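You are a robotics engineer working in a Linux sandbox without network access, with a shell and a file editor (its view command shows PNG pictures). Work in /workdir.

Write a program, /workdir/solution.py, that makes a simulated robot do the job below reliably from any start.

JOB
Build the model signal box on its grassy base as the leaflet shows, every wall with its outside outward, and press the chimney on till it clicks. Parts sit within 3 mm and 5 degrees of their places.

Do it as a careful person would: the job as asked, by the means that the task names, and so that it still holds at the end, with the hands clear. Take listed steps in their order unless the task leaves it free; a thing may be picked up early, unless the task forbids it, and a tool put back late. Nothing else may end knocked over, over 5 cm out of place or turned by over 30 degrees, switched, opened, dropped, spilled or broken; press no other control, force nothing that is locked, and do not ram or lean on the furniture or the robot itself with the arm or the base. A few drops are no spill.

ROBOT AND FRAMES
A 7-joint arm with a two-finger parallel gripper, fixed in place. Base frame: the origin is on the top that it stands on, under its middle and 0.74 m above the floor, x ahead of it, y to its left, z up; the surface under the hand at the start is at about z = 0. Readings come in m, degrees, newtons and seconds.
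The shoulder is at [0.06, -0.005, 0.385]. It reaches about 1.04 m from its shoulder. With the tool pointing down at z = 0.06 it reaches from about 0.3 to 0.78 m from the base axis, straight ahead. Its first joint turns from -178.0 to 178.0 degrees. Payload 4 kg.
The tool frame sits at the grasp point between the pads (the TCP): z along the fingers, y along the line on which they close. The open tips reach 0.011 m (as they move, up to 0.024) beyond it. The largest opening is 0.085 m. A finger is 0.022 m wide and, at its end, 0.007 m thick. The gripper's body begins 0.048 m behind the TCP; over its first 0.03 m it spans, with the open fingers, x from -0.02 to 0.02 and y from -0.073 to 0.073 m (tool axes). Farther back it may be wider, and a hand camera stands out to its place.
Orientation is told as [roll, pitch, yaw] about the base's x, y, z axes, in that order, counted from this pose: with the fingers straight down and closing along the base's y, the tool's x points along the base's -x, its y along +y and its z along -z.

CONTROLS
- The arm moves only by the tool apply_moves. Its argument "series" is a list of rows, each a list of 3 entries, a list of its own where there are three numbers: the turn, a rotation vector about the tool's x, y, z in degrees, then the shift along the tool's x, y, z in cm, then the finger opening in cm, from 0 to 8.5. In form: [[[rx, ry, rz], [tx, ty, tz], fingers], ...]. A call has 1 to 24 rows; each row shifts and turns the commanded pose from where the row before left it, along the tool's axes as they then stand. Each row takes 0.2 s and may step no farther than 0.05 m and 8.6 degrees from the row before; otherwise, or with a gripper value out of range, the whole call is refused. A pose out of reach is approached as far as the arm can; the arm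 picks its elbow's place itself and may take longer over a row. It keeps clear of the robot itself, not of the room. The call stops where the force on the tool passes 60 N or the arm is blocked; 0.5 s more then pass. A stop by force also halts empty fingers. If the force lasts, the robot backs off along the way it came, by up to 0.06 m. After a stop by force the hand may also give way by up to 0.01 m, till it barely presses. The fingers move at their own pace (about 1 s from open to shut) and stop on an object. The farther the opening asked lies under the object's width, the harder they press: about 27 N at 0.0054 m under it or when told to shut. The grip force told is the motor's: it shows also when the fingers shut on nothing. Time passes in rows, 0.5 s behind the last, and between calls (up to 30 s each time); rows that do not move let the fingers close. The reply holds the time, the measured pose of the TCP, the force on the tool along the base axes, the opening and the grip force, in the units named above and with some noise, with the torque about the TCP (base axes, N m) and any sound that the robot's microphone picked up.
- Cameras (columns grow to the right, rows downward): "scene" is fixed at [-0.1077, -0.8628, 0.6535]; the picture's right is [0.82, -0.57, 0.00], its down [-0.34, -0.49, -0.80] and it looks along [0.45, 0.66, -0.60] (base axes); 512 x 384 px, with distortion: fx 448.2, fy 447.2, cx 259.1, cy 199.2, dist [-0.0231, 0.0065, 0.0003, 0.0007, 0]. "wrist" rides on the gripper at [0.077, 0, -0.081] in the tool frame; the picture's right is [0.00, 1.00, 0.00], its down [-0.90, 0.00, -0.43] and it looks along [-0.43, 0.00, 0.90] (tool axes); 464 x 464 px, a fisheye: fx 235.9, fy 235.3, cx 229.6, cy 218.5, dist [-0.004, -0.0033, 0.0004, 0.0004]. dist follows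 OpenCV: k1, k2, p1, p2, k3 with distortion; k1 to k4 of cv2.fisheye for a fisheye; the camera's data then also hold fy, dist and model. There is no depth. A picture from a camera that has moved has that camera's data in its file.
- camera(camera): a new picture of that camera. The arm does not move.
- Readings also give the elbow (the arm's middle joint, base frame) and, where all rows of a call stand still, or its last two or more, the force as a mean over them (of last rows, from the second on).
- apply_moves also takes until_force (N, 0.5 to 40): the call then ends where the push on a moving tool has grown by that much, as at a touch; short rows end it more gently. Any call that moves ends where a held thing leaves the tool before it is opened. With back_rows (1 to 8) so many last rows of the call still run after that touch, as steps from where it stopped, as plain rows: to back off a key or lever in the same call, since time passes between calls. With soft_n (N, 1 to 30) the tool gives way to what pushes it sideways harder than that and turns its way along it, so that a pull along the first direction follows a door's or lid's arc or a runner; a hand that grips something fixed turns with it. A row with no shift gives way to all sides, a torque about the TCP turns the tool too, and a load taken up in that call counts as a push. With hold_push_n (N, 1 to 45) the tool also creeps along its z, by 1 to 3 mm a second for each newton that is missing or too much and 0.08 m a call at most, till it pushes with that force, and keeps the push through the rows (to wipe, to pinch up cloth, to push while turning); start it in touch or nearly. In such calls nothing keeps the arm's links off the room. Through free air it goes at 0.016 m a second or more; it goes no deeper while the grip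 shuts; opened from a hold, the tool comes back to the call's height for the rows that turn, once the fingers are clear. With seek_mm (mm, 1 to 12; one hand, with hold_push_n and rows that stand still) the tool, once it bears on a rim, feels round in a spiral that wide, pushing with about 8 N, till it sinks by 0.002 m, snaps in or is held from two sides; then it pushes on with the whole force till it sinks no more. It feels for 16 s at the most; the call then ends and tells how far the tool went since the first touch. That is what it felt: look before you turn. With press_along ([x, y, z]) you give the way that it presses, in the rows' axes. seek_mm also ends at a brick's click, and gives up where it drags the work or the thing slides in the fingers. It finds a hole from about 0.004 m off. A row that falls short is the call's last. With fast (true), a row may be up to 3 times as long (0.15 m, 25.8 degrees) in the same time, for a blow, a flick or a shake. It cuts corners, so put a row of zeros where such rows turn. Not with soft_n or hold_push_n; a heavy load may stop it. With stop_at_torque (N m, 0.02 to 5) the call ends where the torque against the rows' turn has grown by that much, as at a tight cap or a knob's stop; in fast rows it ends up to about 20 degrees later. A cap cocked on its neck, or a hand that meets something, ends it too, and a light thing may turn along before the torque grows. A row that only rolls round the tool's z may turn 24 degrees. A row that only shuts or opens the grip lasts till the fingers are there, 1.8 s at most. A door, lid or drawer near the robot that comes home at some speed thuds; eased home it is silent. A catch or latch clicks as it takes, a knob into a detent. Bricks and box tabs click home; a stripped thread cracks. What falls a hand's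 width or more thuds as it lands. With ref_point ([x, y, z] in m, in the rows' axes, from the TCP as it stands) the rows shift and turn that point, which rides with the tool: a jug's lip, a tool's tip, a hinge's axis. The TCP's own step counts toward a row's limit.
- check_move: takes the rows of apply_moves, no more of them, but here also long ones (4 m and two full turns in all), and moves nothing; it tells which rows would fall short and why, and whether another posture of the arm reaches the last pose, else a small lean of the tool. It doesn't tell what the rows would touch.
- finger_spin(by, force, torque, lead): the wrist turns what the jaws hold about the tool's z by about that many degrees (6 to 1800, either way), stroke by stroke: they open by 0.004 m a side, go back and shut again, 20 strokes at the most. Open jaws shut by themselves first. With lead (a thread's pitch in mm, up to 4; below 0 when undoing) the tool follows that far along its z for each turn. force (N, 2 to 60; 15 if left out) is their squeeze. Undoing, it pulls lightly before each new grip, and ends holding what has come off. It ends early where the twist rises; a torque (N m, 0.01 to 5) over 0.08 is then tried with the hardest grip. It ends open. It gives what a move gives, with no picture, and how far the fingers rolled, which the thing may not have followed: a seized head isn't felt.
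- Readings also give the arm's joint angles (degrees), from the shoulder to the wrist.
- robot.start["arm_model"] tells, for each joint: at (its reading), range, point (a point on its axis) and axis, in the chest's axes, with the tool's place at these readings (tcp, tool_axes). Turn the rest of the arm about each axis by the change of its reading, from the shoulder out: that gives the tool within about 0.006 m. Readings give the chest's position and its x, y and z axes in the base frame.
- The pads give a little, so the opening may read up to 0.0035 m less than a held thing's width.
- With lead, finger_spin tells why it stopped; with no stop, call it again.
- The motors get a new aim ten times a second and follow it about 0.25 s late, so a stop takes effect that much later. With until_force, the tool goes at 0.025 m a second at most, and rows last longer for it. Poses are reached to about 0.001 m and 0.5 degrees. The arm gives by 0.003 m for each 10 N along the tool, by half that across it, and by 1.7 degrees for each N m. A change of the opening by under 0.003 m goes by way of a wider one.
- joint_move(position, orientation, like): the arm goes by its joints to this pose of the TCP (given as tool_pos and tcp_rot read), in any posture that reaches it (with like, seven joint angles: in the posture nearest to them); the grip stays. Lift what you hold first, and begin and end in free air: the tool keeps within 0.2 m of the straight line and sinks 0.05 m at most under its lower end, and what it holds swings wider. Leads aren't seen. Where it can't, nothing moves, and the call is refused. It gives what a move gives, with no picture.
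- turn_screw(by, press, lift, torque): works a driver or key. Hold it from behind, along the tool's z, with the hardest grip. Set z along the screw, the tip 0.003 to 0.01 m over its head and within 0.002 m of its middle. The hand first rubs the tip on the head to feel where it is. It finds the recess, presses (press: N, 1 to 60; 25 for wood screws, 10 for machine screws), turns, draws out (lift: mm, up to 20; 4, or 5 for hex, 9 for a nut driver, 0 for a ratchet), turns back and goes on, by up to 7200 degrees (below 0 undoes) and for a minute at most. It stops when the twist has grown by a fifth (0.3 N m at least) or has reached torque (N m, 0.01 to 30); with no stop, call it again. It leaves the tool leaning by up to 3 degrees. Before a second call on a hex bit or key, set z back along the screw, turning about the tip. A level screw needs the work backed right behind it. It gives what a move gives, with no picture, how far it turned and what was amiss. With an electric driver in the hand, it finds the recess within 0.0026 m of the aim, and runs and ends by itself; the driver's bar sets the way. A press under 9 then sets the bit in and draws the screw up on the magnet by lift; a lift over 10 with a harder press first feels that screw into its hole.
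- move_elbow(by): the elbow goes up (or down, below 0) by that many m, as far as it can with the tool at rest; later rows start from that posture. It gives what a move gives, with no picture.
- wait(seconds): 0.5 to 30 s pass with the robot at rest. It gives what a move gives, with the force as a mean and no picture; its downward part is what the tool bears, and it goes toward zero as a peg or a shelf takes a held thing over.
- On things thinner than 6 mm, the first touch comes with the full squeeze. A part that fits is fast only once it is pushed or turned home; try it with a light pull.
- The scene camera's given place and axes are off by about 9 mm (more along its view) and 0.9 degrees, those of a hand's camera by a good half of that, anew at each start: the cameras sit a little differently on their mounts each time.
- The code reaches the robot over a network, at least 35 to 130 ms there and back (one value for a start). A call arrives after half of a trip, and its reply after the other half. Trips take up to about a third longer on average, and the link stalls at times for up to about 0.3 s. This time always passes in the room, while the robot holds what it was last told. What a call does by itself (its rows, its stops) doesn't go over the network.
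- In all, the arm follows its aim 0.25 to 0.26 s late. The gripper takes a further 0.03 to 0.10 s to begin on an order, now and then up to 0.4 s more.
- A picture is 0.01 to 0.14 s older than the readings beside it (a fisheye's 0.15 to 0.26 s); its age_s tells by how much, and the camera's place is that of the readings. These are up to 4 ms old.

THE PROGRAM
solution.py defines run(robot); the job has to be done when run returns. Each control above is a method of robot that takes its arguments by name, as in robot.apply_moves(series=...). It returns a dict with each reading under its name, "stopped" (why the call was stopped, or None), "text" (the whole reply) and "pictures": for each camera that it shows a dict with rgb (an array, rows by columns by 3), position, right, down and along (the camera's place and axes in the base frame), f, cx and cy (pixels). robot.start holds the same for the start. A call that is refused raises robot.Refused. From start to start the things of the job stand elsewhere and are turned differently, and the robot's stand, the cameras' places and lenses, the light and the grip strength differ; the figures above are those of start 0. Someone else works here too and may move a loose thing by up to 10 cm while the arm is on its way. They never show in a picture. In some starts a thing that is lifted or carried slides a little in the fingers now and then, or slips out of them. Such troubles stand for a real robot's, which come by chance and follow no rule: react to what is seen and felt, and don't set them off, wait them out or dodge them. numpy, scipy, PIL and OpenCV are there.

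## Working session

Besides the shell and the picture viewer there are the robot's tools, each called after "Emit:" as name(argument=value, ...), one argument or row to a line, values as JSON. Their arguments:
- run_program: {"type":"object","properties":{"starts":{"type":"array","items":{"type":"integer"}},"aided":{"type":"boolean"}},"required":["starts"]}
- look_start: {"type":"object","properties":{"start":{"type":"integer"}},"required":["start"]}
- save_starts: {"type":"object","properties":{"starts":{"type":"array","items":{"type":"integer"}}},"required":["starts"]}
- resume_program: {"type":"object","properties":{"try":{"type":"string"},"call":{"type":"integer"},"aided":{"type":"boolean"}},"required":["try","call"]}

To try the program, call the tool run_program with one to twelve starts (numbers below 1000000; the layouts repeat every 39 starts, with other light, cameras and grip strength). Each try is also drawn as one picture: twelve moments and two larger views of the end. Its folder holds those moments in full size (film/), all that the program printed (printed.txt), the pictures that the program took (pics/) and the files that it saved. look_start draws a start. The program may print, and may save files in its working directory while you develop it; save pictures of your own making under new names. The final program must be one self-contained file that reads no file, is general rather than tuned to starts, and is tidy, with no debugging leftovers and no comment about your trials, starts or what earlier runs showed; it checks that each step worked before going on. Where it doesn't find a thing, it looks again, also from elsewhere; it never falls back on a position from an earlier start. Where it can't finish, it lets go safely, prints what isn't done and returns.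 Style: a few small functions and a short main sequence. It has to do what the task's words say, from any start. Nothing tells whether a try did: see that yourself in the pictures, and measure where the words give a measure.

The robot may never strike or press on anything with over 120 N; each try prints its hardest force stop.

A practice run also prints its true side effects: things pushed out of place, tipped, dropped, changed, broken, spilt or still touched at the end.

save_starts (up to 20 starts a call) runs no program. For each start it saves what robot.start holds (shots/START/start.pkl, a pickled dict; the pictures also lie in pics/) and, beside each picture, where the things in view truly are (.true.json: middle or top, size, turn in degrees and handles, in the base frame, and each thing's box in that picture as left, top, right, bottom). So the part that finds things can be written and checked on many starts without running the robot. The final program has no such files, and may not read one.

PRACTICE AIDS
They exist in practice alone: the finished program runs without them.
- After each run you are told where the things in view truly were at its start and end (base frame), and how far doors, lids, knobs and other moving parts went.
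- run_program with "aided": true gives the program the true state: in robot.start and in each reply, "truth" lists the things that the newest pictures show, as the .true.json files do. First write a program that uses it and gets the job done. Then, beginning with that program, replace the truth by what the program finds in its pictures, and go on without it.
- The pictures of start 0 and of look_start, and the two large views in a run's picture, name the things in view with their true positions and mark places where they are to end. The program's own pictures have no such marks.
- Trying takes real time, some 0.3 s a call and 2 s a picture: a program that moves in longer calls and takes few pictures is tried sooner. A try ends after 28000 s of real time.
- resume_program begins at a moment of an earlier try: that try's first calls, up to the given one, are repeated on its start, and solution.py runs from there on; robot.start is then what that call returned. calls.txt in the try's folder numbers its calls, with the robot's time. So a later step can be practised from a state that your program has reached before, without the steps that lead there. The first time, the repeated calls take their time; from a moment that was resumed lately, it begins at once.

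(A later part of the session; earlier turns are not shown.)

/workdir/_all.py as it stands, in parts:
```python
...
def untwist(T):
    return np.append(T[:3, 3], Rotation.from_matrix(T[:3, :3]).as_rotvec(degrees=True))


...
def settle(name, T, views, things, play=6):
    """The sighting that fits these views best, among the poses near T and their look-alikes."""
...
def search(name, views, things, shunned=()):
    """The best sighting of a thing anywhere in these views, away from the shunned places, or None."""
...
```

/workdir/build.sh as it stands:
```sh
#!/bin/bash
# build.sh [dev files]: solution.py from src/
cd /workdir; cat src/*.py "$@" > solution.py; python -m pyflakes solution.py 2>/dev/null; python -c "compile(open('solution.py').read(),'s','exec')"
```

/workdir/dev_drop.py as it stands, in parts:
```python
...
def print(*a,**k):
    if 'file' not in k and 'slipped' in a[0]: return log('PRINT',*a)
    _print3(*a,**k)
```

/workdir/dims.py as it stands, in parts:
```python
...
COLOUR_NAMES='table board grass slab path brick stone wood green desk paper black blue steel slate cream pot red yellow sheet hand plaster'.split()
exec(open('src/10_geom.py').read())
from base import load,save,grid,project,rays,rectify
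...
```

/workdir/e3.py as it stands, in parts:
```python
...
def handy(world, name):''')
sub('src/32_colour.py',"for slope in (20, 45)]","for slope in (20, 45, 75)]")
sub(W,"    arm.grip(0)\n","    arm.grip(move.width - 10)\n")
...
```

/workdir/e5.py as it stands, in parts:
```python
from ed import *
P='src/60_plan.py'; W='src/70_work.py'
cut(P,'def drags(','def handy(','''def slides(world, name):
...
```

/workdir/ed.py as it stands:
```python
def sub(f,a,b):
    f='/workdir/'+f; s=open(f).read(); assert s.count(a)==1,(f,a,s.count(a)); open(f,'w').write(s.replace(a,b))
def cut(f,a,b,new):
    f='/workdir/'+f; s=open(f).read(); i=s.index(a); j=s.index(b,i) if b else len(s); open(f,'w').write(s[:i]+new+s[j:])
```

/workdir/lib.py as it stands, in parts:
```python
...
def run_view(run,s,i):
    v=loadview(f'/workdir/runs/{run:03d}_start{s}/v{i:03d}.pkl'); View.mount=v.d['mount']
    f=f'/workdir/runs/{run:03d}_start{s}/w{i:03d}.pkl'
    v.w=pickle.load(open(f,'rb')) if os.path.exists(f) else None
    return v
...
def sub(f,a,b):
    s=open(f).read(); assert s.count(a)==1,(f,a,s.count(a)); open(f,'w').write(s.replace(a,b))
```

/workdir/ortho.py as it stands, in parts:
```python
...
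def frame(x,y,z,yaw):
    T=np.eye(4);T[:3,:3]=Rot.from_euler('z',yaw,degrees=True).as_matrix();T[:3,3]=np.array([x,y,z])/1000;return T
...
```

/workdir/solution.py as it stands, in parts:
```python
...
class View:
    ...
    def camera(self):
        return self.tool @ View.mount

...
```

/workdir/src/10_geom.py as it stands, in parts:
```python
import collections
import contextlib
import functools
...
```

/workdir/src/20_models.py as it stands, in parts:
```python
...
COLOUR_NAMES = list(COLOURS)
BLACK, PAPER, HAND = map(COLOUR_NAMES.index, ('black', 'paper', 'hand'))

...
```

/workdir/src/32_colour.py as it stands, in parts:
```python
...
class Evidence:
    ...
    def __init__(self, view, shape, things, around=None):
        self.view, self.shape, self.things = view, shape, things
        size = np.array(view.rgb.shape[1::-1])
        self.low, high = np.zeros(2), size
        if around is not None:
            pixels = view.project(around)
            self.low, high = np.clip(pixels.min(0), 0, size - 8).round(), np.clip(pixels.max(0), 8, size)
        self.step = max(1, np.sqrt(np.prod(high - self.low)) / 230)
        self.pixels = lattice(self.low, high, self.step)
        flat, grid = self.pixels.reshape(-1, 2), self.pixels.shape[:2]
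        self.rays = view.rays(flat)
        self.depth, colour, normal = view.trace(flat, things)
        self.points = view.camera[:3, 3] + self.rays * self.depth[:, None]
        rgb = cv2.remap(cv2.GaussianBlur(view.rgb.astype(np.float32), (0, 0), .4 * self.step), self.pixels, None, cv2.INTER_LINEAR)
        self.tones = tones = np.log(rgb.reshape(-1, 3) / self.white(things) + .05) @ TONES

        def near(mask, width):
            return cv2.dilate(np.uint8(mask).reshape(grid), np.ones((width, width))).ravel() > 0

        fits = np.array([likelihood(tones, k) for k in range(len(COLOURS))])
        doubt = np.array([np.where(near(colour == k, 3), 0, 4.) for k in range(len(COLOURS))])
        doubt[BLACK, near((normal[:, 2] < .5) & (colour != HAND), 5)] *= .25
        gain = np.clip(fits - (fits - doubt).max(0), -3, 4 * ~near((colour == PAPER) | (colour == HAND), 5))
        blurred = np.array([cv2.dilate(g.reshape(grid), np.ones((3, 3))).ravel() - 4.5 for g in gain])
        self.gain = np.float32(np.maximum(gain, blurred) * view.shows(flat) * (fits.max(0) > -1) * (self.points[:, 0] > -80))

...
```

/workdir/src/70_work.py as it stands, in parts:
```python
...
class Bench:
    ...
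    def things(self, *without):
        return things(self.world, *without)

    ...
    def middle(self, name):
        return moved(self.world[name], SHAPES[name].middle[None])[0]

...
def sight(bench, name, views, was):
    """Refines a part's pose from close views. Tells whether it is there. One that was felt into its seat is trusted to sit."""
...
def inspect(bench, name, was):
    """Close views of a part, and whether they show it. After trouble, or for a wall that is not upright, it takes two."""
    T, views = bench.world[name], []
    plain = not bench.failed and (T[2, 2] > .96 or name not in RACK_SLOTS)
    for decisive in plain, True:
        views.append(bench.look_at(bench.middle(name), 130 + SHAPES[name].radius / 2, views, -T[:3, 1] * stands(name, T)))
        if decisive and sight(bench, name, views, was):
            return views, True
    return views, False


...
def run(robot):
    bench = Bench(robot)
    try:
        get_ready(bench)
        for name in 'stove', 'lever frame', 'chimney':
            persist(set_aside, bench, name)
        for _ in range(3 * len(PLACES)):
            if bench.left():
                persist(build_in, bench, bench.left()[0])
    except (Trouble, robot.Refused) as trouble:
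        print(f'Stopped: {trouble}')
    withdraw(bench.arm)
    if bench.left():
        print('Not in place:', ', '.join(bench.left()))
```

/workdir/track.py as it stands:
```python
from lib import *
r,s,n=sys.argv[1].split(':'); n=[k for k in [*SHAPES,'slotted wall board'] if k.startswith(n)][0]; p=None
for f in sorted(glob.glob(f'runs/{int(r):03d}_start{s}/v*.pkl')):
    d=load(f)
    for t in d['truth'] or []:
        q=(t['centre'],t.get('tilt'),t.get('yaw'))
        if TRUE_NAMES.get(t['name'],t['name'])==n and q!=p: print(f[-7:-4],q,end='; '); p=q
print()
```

View /workdir/pics/a.png

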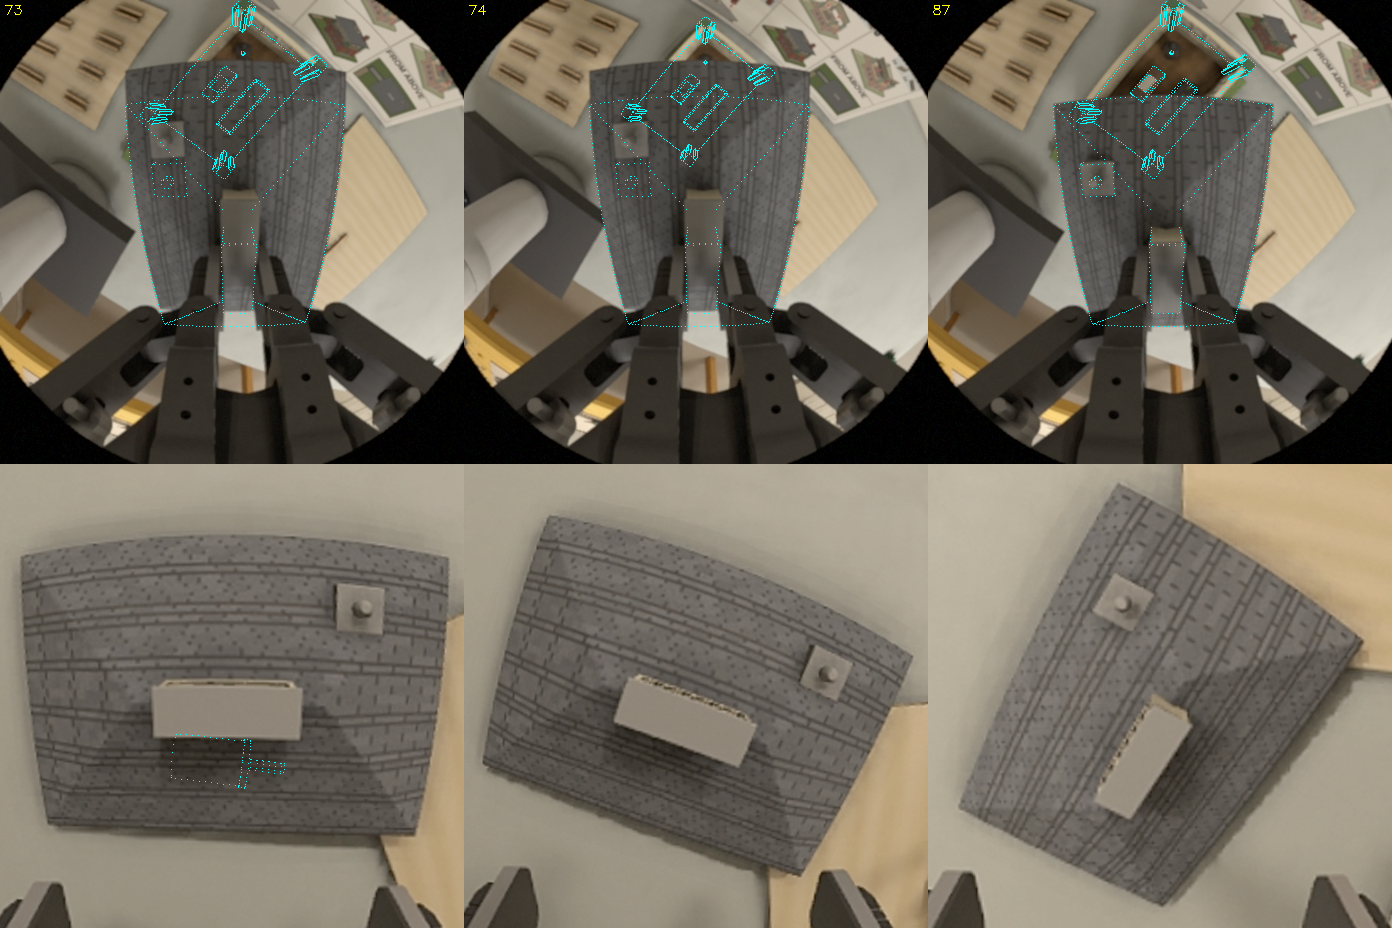

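```bash
cd /workdir && python track.py 30:181:roof; cat > t2.py <<'EOF'
from ed import *
sub('src/20_models.py',"BLACK, PAPER, HAND = map(COLOUR_NAMES.index, ('black', 'paper', 'hand'))","BLACK, SLATE, PAPER, HAND = map(COLOUR_NAMES.index, ('black', 'slate', 'paper', 'hand'))")
sub('src/32_colour.py',"doubt[BLACK, near((normal[:, 2] < .5) & (colour != HAND), 5)] *= .25","doubt[BLACK, near((normal[:, 2] < .5) & (colour != HAND) | (colour == SLATE), 5)] *= .25  # shadows look black")
sub('src/70_work.py','''    """Close views of a part, and whether they show it. After trouble, or for a wall that is not upright, it takes two."""
    T, views = bench.world[name], []
''','''    """Close views of a part, and whether they show it. It takes two after trouble, if it has moved, or if a wall is not upright."""
    T, expected, views = bench.world[name], bench.middle(name), []
''')
sub('src/70_work.py','''        if decisive and sight(bench, name, views, was):
''','''        if decisive and sight(bench, name, views, was) and (views[1:] or norm(bench.middle(name) - expected) < 10):
''')
EOF
python t2.py; cat > t.py <<'EOF'
from lib import *
vs=[run_view(30,182,i) for i in range(6)]; w=run_view(30,182,10).d['world']
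f=search('stove',vs,things(w,'stove')); print(f.colours,f.edges,untwist(f.pose))
v=run_view(30,182,10); f=settle('stove',w['stove'],[v],things(w,'stove')); print(f.colours,f.edges,untwist(f.pose))
v=run_view(30,181,71); w=v.d['world']; T=w['roof']
for k in range(3):
    f=settle('roof',T,[v],things(w,'roof')); T=f.pose; print(f.colours,f.edges,untwist(T))
EOF
python t.py; grep -h "PRINT" runs/0{29,30}_start*/log.txt | cut -d']' -f2 | sort | uniq -c
```

```text
000 ([0.393, -0.375, 0.03], 0, -90.0); 018 ([0.385, -0.433, 0.03], 0, -90.0); 073 ([0.278, -0.175, 0.232], 0, 39.0); 074 ([0.277, -0.175, 0.282], 0, 39.0); 075 ([0.45, -0.088, 0.289], 0, -100.0); 076 ([0.431, -0.471, 0.287], 0, -140.0); 077 ([0.114, -0.417, 0.288], 0, -170.0); 078 ([0.289, -0.257, 0.287], 0, -135.0); 079 ([0.43, 0.157, 0.292], 0, -65.0); 080 ([0.27, 0.335, 0.289], 0, -30.0); 081 ([0.28, -0.176, 0.234], 0, 38.0); 082 ([0.278, -0.176, 0.283], 0, 39.0); 083 ([0.439, 0.441, 0.024], 0, 0.0); 087 ([0.261, -0.185, 0.232], 0, 39.0); 088 ([0.339, -0.124, 0.148], 0, -2.0); 092 ([0.339, -0.124, 0.148], 0, -1.0); 
2.772326167325796 0.6818181818181818 [ 147.91 -556.98    0.      0.      0.    -11.12]
0.8517020857882897 0.42857142857142855 [ 512.21 -556.9    35.78 -105.43   55.18  131.05]
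2.417950012794079 0.4409937888198758 [ 384.95 -414.17    6.     -0.      0.    -90.12]
3.63210070258876 0.6935483870967742 [ 384.91 -433.27    6.      0.     -0.    -90.12]
3.631858459918329 0.6903225806451613 [ 384.9  -433.21    6.      0.     -0.    -90.11]
      1  PRINT Not in place: locking frame, plain short wall, plain long wall, brick door wall, windowed wall, floor, stove, lever frame, boarded door wall, long boarded wall, short glazed wall, long glazed wall, roof, chimney
      1  PRINT Stopped: dev cap
      2  PRINT base: the views of it disagree
      1  PRINT floor: it has slipped
      4  PRINT locking frame: it is nowhere to be seen
      1  PRINT locking frame: the fingers missed it
      1  PRINT long boarded wall: it has slipped
      1  PRINT plain short wall: it does not go in
      1  PRINT roof: the floor is not as it was
      3  PRINT roof: there is no clear way
      2  PRINT stove: it is not where it was
      1  PRINT stove: the hand met something
```

```bash
cd /workdir && cat > t2.py <<'EOF'
from ed import *
sub('src/10_geom.py','import collections\n','''"""Builds the model signal box on its base, in the leaflet's order.

Every thing is a simple solid that is fitted to the pictures of the hand camera. Each part is looked at, taken, felt
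into its seat and looked at again; one that lies awkwardly is set down and taken anew on its way.
Lengths are in mm, angles in degrees, forces in N, and poses are 4x4 matrices in the base frame.
"""
import collections
''')
sub('src/70_work.py',"    except (Trouble, robot.Refused) as trouble:\n        print(f'Stopped: {trouble}')","    except Exception as trouble:\n        print(f'Stopped: {trouble}')")
EOF
python t2.py; ./build.sh; wc solution.py; awk 'length>135' solution.py | wc -l; grep -n -i "start [0-9]\|trial\|debug\|open(\|pickle\|truth\|TODO" solution.py | head; python - <<'EOF'
import ast,re
src=open('/workdir/solution.py').read(); t=ast.parse(src)
fs=[(n.end_lineno-n.lineno+1,n.name) for n in ast.walk(t) if isinstance(n,ast.FunctionDef)]
print(len(fs),sorted(fs)[::-1][:12])
for n in ast.walk(t):
    if isinstance(n,(ast.FunctionDef,ast.ClassDef)) and len(re.findall(r'\b'+n.name+r'\b',src))<2: print('unused',n.name)
for n in t.body:
    if isinstance(n,ast.Assign):
        for x in ast.walk(n.targets[0]):
            if isinstance(x,ast.Name) and len(re.findall(r'\b'+x.id+r'\b',src))<2: print('unused',x.id)
EOF
cp solution.py final_031.py
```

```text
 1626 11390 85153 solution.py
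8
435:    """Improves poses by trial and error, each by itself, within a play along and about the base's axes.
436:    Each round is (how many of the best to keep, trials for each, share of the play). Gives them best first."""
438:    for keep, trials, share in rounds:
440:        steps = random.normal(size=(len(poses), trials, 6)) * play * share * (np.arange(trials) > 0)[:, None]
441:        nudges = twist(steps.reshape(-1, 6)).reshape(-1, trials, 4, 4)
445:        gain = sum(e.rough(tried.reshape(-1, 4, 4), 100 / share ** .8) for e in evidence).reshape(-1, trials)
146 [(32, 'edge_marks'), (30, '__init__'), (25, 'moves'), (25, '__init__'), (24, 'pick'), (21, 'search'), (21, 'locate'), (20, 'put'), (20, 'insert'), (19, 'build_in'), (18, 'settle'), (18, 'recover')]
unused run
```

```bash
cd /workdir && sed -i 's/Improves poses by trial and error, each/Improves poses by random steps, each/; s/trials/samples/g' src/32_colour.py && ./build.sh && cp solution.py final_031.py && sed -n 433,448p solution.py && md5sum solution.py
```

```text
def climb(evidence, poses, play, rounds):
    """Improves poses by random steps, each by itself, within a play along and about the base's axes.
    Each round is (how many of the best to keep, samples for each, share of the play). Gives them best first."""
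    random, middle = np.random.default_rng(len(poses)), evidence[0].shape.middle
    for keep, samples, share in rounds:
        poses = poses[:keep, None]
        steps = random.normal(size=(len(poses), samples, 6)) * play * share * (np.arange(samples) > 0)[:, None]
        nudges = twist(steps.reshape(-1, 6)).reshape(-1, samples, 4, 4)
        centres = moved(poses, middle[None])
        nudges[..., :3, 3] += (centres - centres @ np.swapaxes(nudges[..., :3, :3], -1, -2))[:, :, 0]
        tried = nudges @ poses
        gain = sum(e.rough(tried.reshape(-1, 4, 4), 100 / share ** .8) for e in evidence).reshape(-1, samples)
        poses = tried[np.arange(len(tried)), gain.argmax(1)][np.argsort(-gain.max(1))]
    return poses

d18b8d7274a2e09ca7e245833e09691a  solution.py
```

Emit:
run_program(
  starts=[195,196,197,198,199,200,201,202,203,204,205,206],
)

```text
start 195: the program ran to its end; ended at 1022 s after 607 calls; force stops 0; side effects: none; picture: runs/031_start195/film.png
truly, at the start (base frame, m): grassy kit base middle [0.302, -0.117, 0.04], turned -86.0 degrees; windowed long brick wall middle [0.311, 0.236, 0.034], turned -90.0 degrees; plain long brick wall middle [0.363, 0.236, 0.034], turned -90.0 degrees; plain short brick wall middle [0.311, 0.1, 0.034], turned -90.0 degrees; brick door wall middle [0.363, 0.1, 0.034], turned -90.0 degrees; long glazed wall middle [0.207, 0.236, 0.031], turned -90.0 degrees; long boarded wall middle [0.259, 0.236, 0.031], turned -90.0 degrees; boarded door wall middle [0.207, 0.1, 0.031], turned -90.0 degrees; short glazed wall middle [0.259, 0.1, 0.031], turned -90.0 degrees; locking frame middle [0.367, -0.54, 0.019], turned -65.0 degrees; cabin floor middle [0.252, -0.37, 0.041], turned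 -90.0 degrees; lever frame middle [0.463, -0.545, 0.014], turned 89.0 degrees; round stove middle [0.281, -0.56, 0.018], turned -138.0 degrees; slate roof middle [0.393, -0.375, 0.03], turned -90.0 degrees; brick staircase middle [0.072, -0.441, 0.031], turned 43.0 degrees; brick chimney middle [0.084, -0.331, 0.018], turned 61.0 degrees
truly, at the end (base frame, m): grassy kit base middle [0.373, -0.127, 0.04], turned -85.0 degrees; windowed long brick wall middle [0.334, -0.166, 0.046], turned -85.0 degrees; brick door wall middle [0.382, -0.228, 0.046], turned 5.0 degrees; long glazed wall middle [0.335, -0.167, 0.105], turned -85.0 degrees; short glazed wall middle [0.382, -0.228, 0.105], turned 5.0 degrees; cabin floor middle [0.377, -0.163, 0.102], turned -85.0 degrees; lever frame middle [0.357, -0.157, 0.094], turned -85.0 degrees; slate roof middle [0.377, -0.163, 0.148], turned -86.0 degrees; brick staircase middle [0.378, -0.049, 0.049], turned -85.0 degrees; brick chimney middle [0.412, -0.203, 0.167], turned 95.0 degrees; signal box leaflet middle [0.57, -0.12, 0.133], turned -90.0 degrees; fittings board middle [0.3, -0.415, 0.007], turned -90.0 degrees
base: the views of it disagree

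start 196: the program ran to its end; ended at 1149 s after 702 calls; force stops 0; side effects: none; picture: runs/031_start196/film.png
truly, at the start (base frame, m): grassy kit base middle [0.301, 0.074, 0.04], turned -88.0 degrees; windowed long brick wall middle [0.305, 0.421, 0.034], turned -87.0 degrees; plain long brick wall middle [0.357, 0.423, 0.034], turned -87.0 degrees; plain short brick wall middle [0.312, 0.285, 0.034], turned -87.0 degrees; brick door wall middle [0.364, 0.287, 0.034], turned -87.0 degrees; long glazed wall middle [0.201, 0.416, 0.031], turned -87.0 degrees; long boarded wall middle [0.253, 0.418, 0.031], turned -87.0 degrees; boarded door wall middle [0.208, 0.28, 0.031], turned -87.0 degrees; short glazed wall middle [0.26, 0.282, 0.031], turned -87.0 degrees; locking frame middle [0.407, -0.201, 0.019], turned -164.0 degrees; cabin floor middle [0.252, -0.17, 0.041], turned -90.0 degrees; lever frame middle [0.176, -0.373, 0.017], turned -87.0 degrees; round stove middle [0.382, -0.319, 0.024], turned -112.0 degrees; slate roof middle [0.07, -0.233, 0.024], turned 90.0 degrees; brick staircase middle [0.141, -0.104, 0.037], turned -38.0 degrees; brick chimney middle [0.413, -0.005, 0.018], turned 102.0 degrees
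truly, at the end (base frame, m): grassy kit base middle [0.301, 0.074, 0.04], turned -88.0 degrees; windowed long brick wall middle [0.26, 0.037, 0.046], turned -88.0 degrees; brick door wall middle [0.305, -0.026, 0.046], turned 2.0 degrees; long glazed wall middle [0.26, 0.036, 0.105], turned -88.0 degrees; short glazed wall middle [0.304, -0.027, 0.105], turned 2.0 degrees; cabin floor middle [0.302, 0.038, 0.102], turned -88.0 degrees; slate roof middle [0.302, 0.037, 0.148], turned -88.0 degrees; brick chimney middle [0.335, -0.004, 0.167], turned -178.0 degrees; signal box leaflet middle [0.57, 0.08, 0.133], turned -90.0 degrees; fittings board middle [0.3, -0.215, 0.007], turned -90.0 degrees

start 197: the program ran to its end; ended at 1488 s after 931 calls; force stops 0; side effects: none; picture: runs/031_start197/film.png
truly, at the start (base frame, m): grassy kit base middle [0.315, -0.111, 0.04], turned -92.0 degrees; windowed long brick wall middle [0.311, 0.236, 0.034], turned -90.0 degrees; plain long brick wall middle [0.363, 0.236, 0.034], turned -90.0 degrees; plain short brick wall middle [0.311, 0.1, 0.034], turned -90.0 degrees; brick door wall middle [0.363, 0.1, 0.034], turned -90.0 degrees; long glazed wall middle [0.207, 0.236, 0.031], turned -90.0 degrees; long boarded wall middle [0.259, 0.236, 0.031], turned -90.0 degrees; boarded door wall middle [0.207, 0.1, 0.031], turned -90.0 degrees; short glazed wall middle [0.259, 0.1, 0.031], turned -90.0 degrees; locking frame middle [0.076, -0.248, 0.013], turned -42.0 degrees; cabin floor middle [0.252, -0.37, 0.041], turned -90.0 degrees; lever frame middle [0.61, -0.417, 0.014], turned 104.0 degrees; round stove middle [0.21, -0.519, 0.024], turned 58.0 degrees; slate roof middle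 [0.393, -0.375, 0.03], turned -90.0 degrees; brick staircase middle [0.078, -0.529, 0.031], turned -18.0 degrees; brick chimney middle [0.158, -0.3, 0.024], turned 16.0 degrees
truly, at the end (base frame, m): grassy kit base middle [0.315, -0.111, 0.04], turned -92.0 degrees; windowed long brick wall middle [0.271, -0.146, 0.046], turned -92.0 degrees; brick door wall middle [0.31, -0.213, 0.046], turned -2.0 degrees; long glazed wall middle [0.272, -0.147, 0.105], turned -92.0 degrees; short glazed wall middle [0.311, -0.213, 0.105], turned -2.0 degrees; cabin floor middle [0.314, -0.148, 0.102], turned -92.0 degrees; slate roof middle [0.314, -0.149, 0.148], turned -92.0 degrees; brick chimney middle [0.345, -0.192, 0.167], turned -2.0 degrees; signal box leaflet middle [0.57, -0.12, 0.133], turned -90.0 degrees; fittings board middle [0.3, -0.415, 0.007], turned -90.0 degrees
locking frame: it has slipped
plain short wall: it does not go in
plain short wall: it has slipped

start 198: the program ran to its end; ended at 1086 s after 661 calls; force stops 0; side effects: none; picture: runs/031_start198/film.png
truly, at the start (base frame, m): grassy kit base middle [0.342, -0.124, 0.04], turned -87.0 degrees; windowed long brick wall middle [0.31, 0.238, 0.034], turned -90.0 degrees; plain long brick wall middle [0.362, 0.239, 0.034], turned -90.0 degrees; plain short brick wall middle [0.31, 0.102, 0.034], turned -90.0 degrees; brick door wall middle [0.362, 0.103, 0.034], turned -90.0 degrees; long glazed wall middle [0.206, 0.238, 0.031], turned -90.0 degrees; long boarded wall middle [0.258, 0.238, 0.031], turned -90.0 degrees; boarded door wall middle [0.206, 0.102, 0.031], turned -90.0 degrees; short glazed wall middle [0.258, 0.102, 0.031], turned -90.0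 degrees; locking frame middle [0.219, -0.528, 0.019], turned 153.0 degrees; cabin floor middle [0.385, -0.58, 0.032], turned -102.0 degrees; lever frame middle [0.078, -0.429, 0.014], turned -133.0 degrees; round stove middle [0.209, -0.621, 0.018], turned 107.0 degrees; slate roof middle [0.393, -0.375, 0.03], turned -90.0 degrees; brick staircase middle [0.181, -0.234, 0.031], turned 95.0 degrees; brick chimney middle [0.099, -0.298, 0.018], turned 137.0 degrees
truly, at the end (base frame, m): grassy kit base middle [0.342, -0.124, 0.04], turned -87.0 degrees; windowed long brick wall middle [0.302, -0.163, 0.046], turned -87.0 degrees; brick door wall middle [0.347, -0.225, 0.046], turned 3.0 degrees; long glazed wall middle [0.302, -0.163, 0.105], turned -87.0 degrees; short glazed wall middle [0.347, -0.226, 0.105], turned 3.0 degrees; cabin floor middle [0.344, -0.161, 0.102], turned -87.0 degrees; slate roof middle [0.343, -0.161, 0.148], turned -88.0 degrees; brick chimney middle [0.377, -0.202, 0.167], turned -178.0 degrees; signal box leaflet middle [0.57, -0.12, 0.133], turned -90.0 degrees; fittings board middle [0.3, -0.415, 0.007], turned -90.0 degrees

start 199: the program ran to its end; ended at 982 s after 579 calls; force stops 0; side effects: none; picture: runs/031_start199/film.png
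truly, at the start (base frame, m): grassy kit base middle [0.295, -0.12, 0.04], turned -90.0 degrees; windowed long brick wall middle [0.311, 0.236, 0.034], turned -90.0 degrees; plain long brick wall middle [0.363, 0.236, 0.034], turned -90.0 degrees; plain short brick wall middle [0.311, 0.1, 0.034], turned -90.0 degrees; brick door wall middle [0.363, 0.1, 0.034], turned -90.0 degrees; long glazed wall middle [0.207, 0.236, 0.031], turned -90.0 degrees; long boarded wall middle [0.259, 0.236, 0.031], turned -90.0 degrees; boarded door wall middle [0.207, 0.1, 0.031], turned -90.0 degrees; short glazed wall middle [0.259, 0.1, 0.031], turned -90.0 degrees; locking frame middle [0.065, -0.502, 0.013], turned 170.0 degrees; cabin floor middle [0.218, -0.582, 0.032], turned 25.0 degrees; lever frame middle [0.508, -0.499, 0.014], turned 104.0 degrees; round stove middle [0.493, -0.377, 0.018], turned -49.0 degrees; slate roof middle [0.393, -0.375, 0.03], turned -90.0 degrees; brick staircase middle [0.108, -0.269, 0.031], turned 27.0 degrees; brick chimney middle [0.104, -0.418, 0.018], turned 150.0 degrees
truly, at the end (base frame, m): grassy kit base middle [0.295, -0.12, 0.04], turned -90.0 degrees; windowed long brick wall middle [0.253, -0.156, 0.046], turned -90.0 degrees; plain long brick wall middle [0.337, -0.157, 0.046], turned 90.0 degrees; brick door wall middle [0.295, -0.221, 0.046], turned 0.0 degrees; long glazed wall middle [0.254, -0.156, 0.105], turned -90.0 degrees; short glazed wall middle [0.296, -0.222, 0.105], turned 0.0 degrees; cabin floor middle [0.296, -0.157, 0.102], turned -90.0 degrees; slate roof middle [0.297, -0.157, 0.148], turned -90.0 degrees; brick staircase middle [0.307, -0.044, 0.049], turned -90.0 degrees; brick chimney middle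 [0.329, -0.199, 0.167], turned -90.0 degrees; signal box leaflet middle [0.57, -0.12, 0.133], turned -90.0 degrees; fittings board middle [0.3, -0.415, 0.007], turned -90.0 degrees
lever frame: it is not where it was

start 200: the program ran to its end; ended at 1001 s after 607 calls; force stops 0; side effects: none; picture: runs/031_start200/film.png
truly, at the start (base frame, m): grassy kit base middle [0.302, -0.12, 0.04], turned -80.0 degrees; windowed long brick wall middle [0.311, 0.236, 0.034], turned -90.0 degrees; plain long brick wall middle [0.363, 0.236, 0.034], turned -90.0 degrees; plain short brick wall middle [0.311, 0.1, 0.034], turned -90.0 degrees; brick door wall middle [0.363, 0.1, 0.034], turned -90.0 degrees; long glazed wall middle [0.207, 0.236, 0.031], turned -90.0 degrees; long boarded wall middle [0.259, 0.236, 0.031], turned -90.0 degrees; boarded door wall middle [0.207, 0.1, 0.031], turned -90.0 degrees; short glazed wall middle [0.259, 0.1, 0.031], turned -90.0 degrees; locking frame middle [0.27, -0.631, 0.013], turned -71.0 degrees; cabin floor middle [0.252, -0.37, 0.041], turned -90.0 degrees; lever frame middle [0.454, -0.501, 0.02], turned -84.0 degrees; round stove middle [0.091, -0.436, 0.018], turned -30.0 degrees; slate roof middle [0.393, -0.375, 0.03], turned -90.0 degrees; brick staircase middle [0.316, -0.516, 0.037], turned -180.0 degrees; brick chimney middle [0.279, -0.569, 0.018], turned -128.0 degrees
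truly, at the end (base frame, m): grassy kit base middle [0.302, -0.12, 0.04], turned -80.0 degrees; windowed long brick wall middle [0.267, -0.162, 0.046], turned -80.0 degrees; plain long brick wall middle [0.349, -0.149, 0.046], turned 100.0 degrees; brick door wall middle [0.32, -0.219, 0.046], turned 10.0 degrees; long glazed wall middle [0.267, -0.162, 0.105], turned -80.0 degrees; short glazed wall middle [0.32, -0.22, 0.105], turned 10.0 degrees; cabin floor middle [0.308, -0.155, 0.102], turned -80.0 degrees; slate roof middle [0.309, -0.155, 0.148], turned -81.0 degrees; brick staircase middle [0.299, -0.042, 0.049], turned -80.0 degrees; brick chimney middle [0.347, -0.192, 0.167], turned 9.0 degrees; signal box leaflet middle [0.545, -0.022, 0.133], turned -95.0 degrees; fittings board middle [0.3, -0.415, 0.007], turned -90.0 degrees
stove: it has slipped

start 201: the program ran to its end; ended at 1099 s after 676 calls; force stops 0; side effects: none; picture: runs/031_start201/film.png
truly, at the start (base frame, m): grassy kit base middle [0.328, -0.126, 0.04], turned 82.0 degrees; windowed long brick wall middle [0.306, 0.235, 0.034], turned -88.0 degrees; plain long brick wall middle [0.358, 0.237, 0.034], turned -88.0 degrees; plain short brick wall middle [0.311, 0.099, 0.034], turned -88.0 degrees; brick door wall middle [0.363, 0.101, 0.034], turned -88.0 degrees; long glazed wall middle [0.203, 0.232, 0.031], turned -88.0 degrees; long boarded wall middle [0.254, 0.233, 0.031], turned -88.0 degrees; boarded door wall middle [0.207, 0.096, 0.031], turned -88.0 degrees; short glazed wall middle [0.259, 0.097, 0.031], turned -88.0 degrees; locking frame middle [0.131, -0.381, 0.017], turned 134.0 degrees; cabin floor middle [0.252, -0.37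, 0.041], turned -90.0 degrees; lever frame middle [0.398, -0.564, 0.017], turned -115.0 degrees; round stove middle [0.464, -0.519, 0.018], turned -115.0 degrees; slate roof middle [0.393, -0.375, 0.03], turned -90.0 degrees; brick staircase middle [0.254, -0.519, 0.037], turned -47.0 degrees; brick chimney middle [0.255, -0.637, 0.018], turned 154.0 degrees
truly, at the end (base frame, m): grassy kit base middle [0.328, -0.126, 0.04], turned 82.0 degrees; plain long brick wall middle [0.291, -0.085, 0.046], turned -97.0 degrees; plain short brick wall middle [0.324, -0.154, 0.046], turned -8.0 degrees; long boarded wall middle [0.29, -0.084, 0.105], turned -98.0 degrees; boarded door wall middle [0.323, -0.155, 0.105], turned -8.0 degrees; cabin floor middle [0.332, -0.09, 0.102], turned 82.0 degrees; slate roof middle [0.333, -0.09, 0.148], turned 82.0 degrees; brick staircase middle [0.306, -0.201, 0.049], turned 83.0 degrees; brick chimney middle [0.307, -0.044, 0.167], turned -98.0 degrees; signal box leaflet middle [0.57, -0.12, 0.133], turned -90.0 degrees; slotted wall board middle [0.282, 0.178, 0.008], turned -88.0 degrees

start 202: the program ran to its end; ended at 1039 s after 599 calls; force stops 0; side effects: none; picture: runs/031_start202/film.png
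truly, at the start (base frame, m): grassy kit base middle [0.311, -0.122, 0.04], turned -92.0 degrees; windowed long brick wall middle [0.311, 0.236, 0.034], turned -90.0 degrees; plain long brick wall middle [0.363, 0.236, 0.034], turned -90.0 degrees; plain short brick wall middle [0.311, 0.1, 0.034], turned -90.0 degrees; brick door wall middle [0.363, 0.1, 0.034], turned -90.0 degrees; long glazed wall middle [0.207, 0.236, 0.031], turned -90.0 degrees; long boarded wall middle [0.259, 0.236, 0.031], turned -90.0 degrees; boarded door wall middle [0.207, 0.1, 0.031], turned -90.0 degrees; short glazed wall middle [0.259, 0.1, 0.031], turned -90.0 degrees; locking frame middle [0.2, -0.525, 0.019], turned 38.0 degrees; cabin floor middle [0.252, -0.37, 0.041], turned -90.0 degrees; lever frame middle [0.342, -0.636, 0.014], turned -17.0 degrees; round stove middle [0.125, -0.337, 0.008], turned 91.0 degrees; slate roof middle [0.448, -0.416, 0.03], turned -174.0 degrees; brick staircase middle [0.073, -0.4, 0.031], turned 65.0 degrees; brick chimney middle [0.45, -0.526, 0.024], turned -55.0 degrees
truly, at the end (base frame, m): grassy kit base middle [0.311, -0.121, 0.04], turned -92.0 degrees; windowed long brick wall middle [0.268, -0.157, 0.046], turned -92.0 degrees; brick door wall middle [0.308, -0.223, 0.046], turned -2.0 degrees; long glazed wall middle [0.269, -0.156, 0.105], turned -92.0 degrees; short glazed wall middle [0.309, -0.223, 0.105], turned -2.0 degrees; cabin floor middle [0.311, -0.158, 0.102], turned -92.0 degrees; slate roof middle [0.311, -0.158, 0.148], turned -92.0 degrees; brick staircase middle [0.325, -0.045, 0.049], turned -92.0 degrees; brick chimney middle [0.342, -0.201, 0.167], turned -1.0 degrees; signal box leaflet middle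 [0.57, -0.12, 0.133], turned -90.0 degrees; fittings board middle [0.3, -0.415, 0.007], turned -90.0 degrees

start 203: the program ran to its end; ended at 1187 s after 761 calls; force stops 0; side effects: none; picture: runs/031_start203/film.png
truly, at the start (base frame, m): grassy kit base middle [0.334, -0.077, 0.04], turned -96.0 degrees; windowed long brick wall middle [0.311, 0.286, 0.034], turned -90.0 degrees; plain long brick wall middle [0.363, 0.286, 0.034], turned -90.0 degrees; plain short brick wall middle [0.311, 0.15, 0.034], turned -90.0 degrees; brick door wall middle [0.363, 0.15, 0.034], turned -90.0 degrees; long boarded wall middle [0.259, 0.286, 0.031], turned -90.0 degrees; boarded door wall middle [0.207, 0.15, 0.031], turned -90.0 degrees; short glazed wall middle [0.259, 0.15, 0.031], turned -90.0 degrees; locking frame middle [0.494, -0.32, 0.013], turned -63.0 degrees; cabin floor middle [0.204, -0.499, 0.034], turned 90.0 degrees; lever frame middle [0.165, -0.292, 0.02], turned -58.0 degrees; round stove middle [0.324, -0.475, 0.024], turned -40.0 degrees; slate roof middle [0.393, -0.325, 0.03], turned -90.0 degrees; brick staircase middle [0.072, -0.24, 0.031], turned 26.0 degrees; brick chimney middle [0.101, -0.411, 0.018], turned 17.0 degrees; fittings board middle [0.3, -0.365, 0.007], turned -90.0 degrees
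truly, at the end (base frame, m): grassy kit base middle [0.334, -0.077, 0.04], turned -96.0 degrees; windowed long brick wall middle [0.289, -0.109, 0.046], turned -96.0 degrees; plain long brick wall middle [0.372, -0.118, 0.046], turned 84.0 degrees; brick door wall middle [0.323, -0.178, 0.046], turned -6.0 degrees; long glazed wall middle [0.288, -0.109, 0.105], turned -96.0 degrees; short glazed wall middle [0.323, -0.178, 0.105], turned -6.0 degrees; cabin floor middle [0.33, -0.114, 0.102], turned -96.0 degrees; slate roof middle [0.33, -0.114, 0.148], turned -96.0 degrees; brick staircase middle [0.354, -0.003, 0.049], turned -96.0 degrees; brick chimney middle [0.357, -0.16, 0.167], turned 84.0 degrees; signal box leaflet middle [0.56, 0.005, 0.133], turned -90.0 degrees; fittings board middle [0.3, -0.365, 0.007], turned -90.0 degrees
roof: it has slipped

start 204: the program ran to its end; ended at 1193 s after 751 calls; force stops 0; side effects: none; picture: runs/031_start204/film.png
truly, at the start (base frame, m): grassy kit base middle [0.309, -0.124, 0.04], turned -87.0 degrees; windowed long brick wall middle [0.311, 0.236, 0.034], turned -90.0 degrees; plain long brick wall middle [0.363, 0.236, 0.034], turned -90.0 degrees; plain short brick wall middle [0.311, 0.1, 0.034], turned -90.0 degrees; brick door wall middle [0.363, 0.1, 0.034], turned -90.0 degrees; long glazed wall middle [0.207, 0.236, 0.031], turned -90.0 degrees; long boarded wall middle [0.259, 0.236, 0.031], turned -90.0 degrees; boarded door wall middle [0.207, 0.1, 0.031], turned -90.0 degrees; short glazed wall middle [0.259, 0.1, 0.031], turned -90.0 degrees; locking frame middle [0.074, -0.373, 0.013], turned -145.0 degrees; cabin floor middle [0.239, -0.345, 0.041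], turned -15.0 degrees; lever frame middle [0.067, -0.447, 0.014], turned -48.0 degrees; round stove middle [0.318, -0.492, 0.024], turned -116.0 degrees; slate roof middle [0.393, -0.375, 0.03], turned -90.0 degrees; brick staircase middle [0.287, -0.589, 0.031], turned 124.0 degrees; brick chimney middle [0.52, -0.49, 0.018], turned 50.0 degrees
truly, at the end (base frame, m): grassy kit base middle [0.309, -0.124, 0.04], turned -87.0 degrees; windowed long brick wall middle [0.269, -0.163, 0.046], turned -87.0 degrees; brick door wall middle [0.314, -0.225, 0.046], turned 3.0 degrees; long glazed wall middle [0.27, -0.162, 0.105], turned -87.0 degrees; short glazed wall middle [0.315, -0.225, 0.105], turned 3.0 degrees; cabin floor middle [0.312, -0.16, 0.102], turned -87.0 degrees; slate roof middle [0.312, -0.161, 0.148], turned -87.0 degrees; brick staircase middle [0.317, -0.047, 0.049], turned -87.0 degrees; brick chimney middle [0.346, -0.201, 0.167], turned 93.0 degrees; signal box leaflet middle [0.57, -0.12, 0.133], turned -90.0 degrees; fittings board middle [0.3, -0.415, 0.007], turned -90.0 degrees
plain short wall: it does not go in

start 205: the program ran to its end; ended at 974 s after 607 calls; force stops 0; side effects: none; picture: runs/031_start205/film.png
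truly, at the start (base frame, m): grassy kit base middle [0.324, -0.209, 0.04], turned -95.0 degrees; windowed long brick wall middle [0.311, 0.136, 0.034], turned -90.0 degrees; plain long brick wall middle [0.363, 0.136, 0.034], turned -90.0 degrees; plain short brick wall middle [0.311, 0.0, 0.034], turned -90.0 degrees; brick door wall middle [0.363, 0.0, 0.034], turned -90.0 degrees; long glazed wall middle [0.207, 0.136, 0.031], turned -90.0 degrees; long boarded wall middle [0.259, 0.136, 0.031], turned -90.0 degrees; boarded door wall middle [0.207, 0.0, 0.031], turned -90.0 degrees; short glazed wall middle [0.259, 0.0, 0.031], turned -90.0 degrees; locking frame middle [0.146, -0.444, 0.019], turned 139.0 degrees; cabin floor middle [0.252, -0.47, 0.041], turned -90.0 degrees; lever frame middle [0.246, -0.707, 0.014], turned -157.0 degrees; round stove middle [0.358, -0.64, 0.024], turned -148.0 degrees; slate roof middle [0.393, -0.475, 0.03], turned -90.0 degrees; brick staircase middle [0.091, -0.558, 0.031], turned -145.0 degrees; brick chimney middle [0.269, -0.572, 0.024], turned 83.0 degrees
truly, at the end (base frame, m): grassy kit base middle [0.324, -0.208, 0.04], turned -95.0 degrees; windowed long brick wall middle [0.279, -0.24, 0.046], turned -95.0 degrees; plain long brick wall middle [0.362, -0.248, 0.046], turned 85.0 degrees; brick door wall middle [0.315, -0.309, 0.046], turned -5.0 degrees; long glazed wall middle [0.28, -0.24, 0.105], turned -95.0 degrees; short glazed wall middle [0.316, -0.309, 0.105], turned -5.0 degrees; cabin floor middle [0.321, -0.244, 0.102], turned -95.0 degrees; slate roof middle [0.321, -0.244, 0.148], turned -95.0 degrees; brick staircase middle [0.342, -0.133, 0.049], turned -95.0 degrees; brick chimney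 middle [0.349, -0.288, 0.167], turned 175.0 degrees; signal box leaflet middle [0.57, -0.22, 0.133], turned -90.0 degrees; fittings board middle [0.3, -0.515, 0.007], turned -90.0 degrees

start 206: the program ran to its end; ended at 1171 s after 699 calls; force stops 0; side effects: none; picture: runs/031_start206/film.png
truly, at the start (base frame, m): grassy kit base middle [0.306, -0.069, 0.04], turned -76.0 degrees; windowed long brick wall middle [0.311, 0.286, 0.034], turned -90.0 degrees; plain long brick wall middle [0.363, 0.286, 0.034], turned -90.0 degrees; plain short brick wall middle [0.311, 0.15, 0.034], turned -90.0 degrees; brick door wall middle [0.363, 0.15, 0.034], turned -90.0 degrees; long glazed wall middle [0.207, 0.286, 0.031], turned -90.0 degrees; long boarded wall middle [0.259, 0.286, 0.031], turned -90.0 degrees; boarded door wall middle [0.207, 0.15, 0.031], turned -90.0 degrees; short glazed wall middle [0.259, 0.15, 0.031], turned -90.0 degrees; locking frame middle [0.438, -0.56, 0.013], turned 39.0 degrees; cabin floor middle [0.252, -0.32, 0.041], turned -90.0 degrees; lever frame middle [0.073, -0.253, 0.014], turned 160.0 degrees; round stove middle [0.256, -0.531, 0.018], turned -159.0 degrees; slate roof middle [0.393, -0.325, 0.03], turned -90.0 degrees; brick staircase middle [0.277, -0.441, 0.037], turned 156.0 degrees; brick chimney middle [0.569, -0.358, 0.018], turned -164.0 degrees
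truly, at the end (base frame, m): grassy kit base middle [0.306, -0.069, 0.04], turned -76.0 degrees; windowed long brick wall middle [0.274, -0.114, 0.046], turned -76.0 degrees; plain long brick wall middle [0.355, -0.093, 0.046], turned 104.0 degrees; brick door wall middle [0.329, -0.167, 0.046], turned 14.0 degrees; long glazed wall middle [0.274, -0.114, 0.105], turned -76.0 degrees; short glazed wall middle [0.329, -0.167, 0.105], turned 13.0 degrees; cabin floor middle [0.315, -0.104, 0.102], turned -76.0 degrees; lever frame middle [0.294, -0.1, 0.094], turned -77.0 degrees; slate roof middle [0.315, -0.103, 0.148], turned -76.0 degrees; brick staircase middle [0.299, 0.008, 0.049], turned -76.0 degrees; brick chimney middle [0.356, -0.136, 0.167], turned -77.0 degrees; signal box leaflet middle [0.565, 0.051, 0.133], turned -91.0 degrees; fittings board middle [0.3, -0.365, 0.007], turned -90.0 degrees
long glazed wall: it has slipped
```

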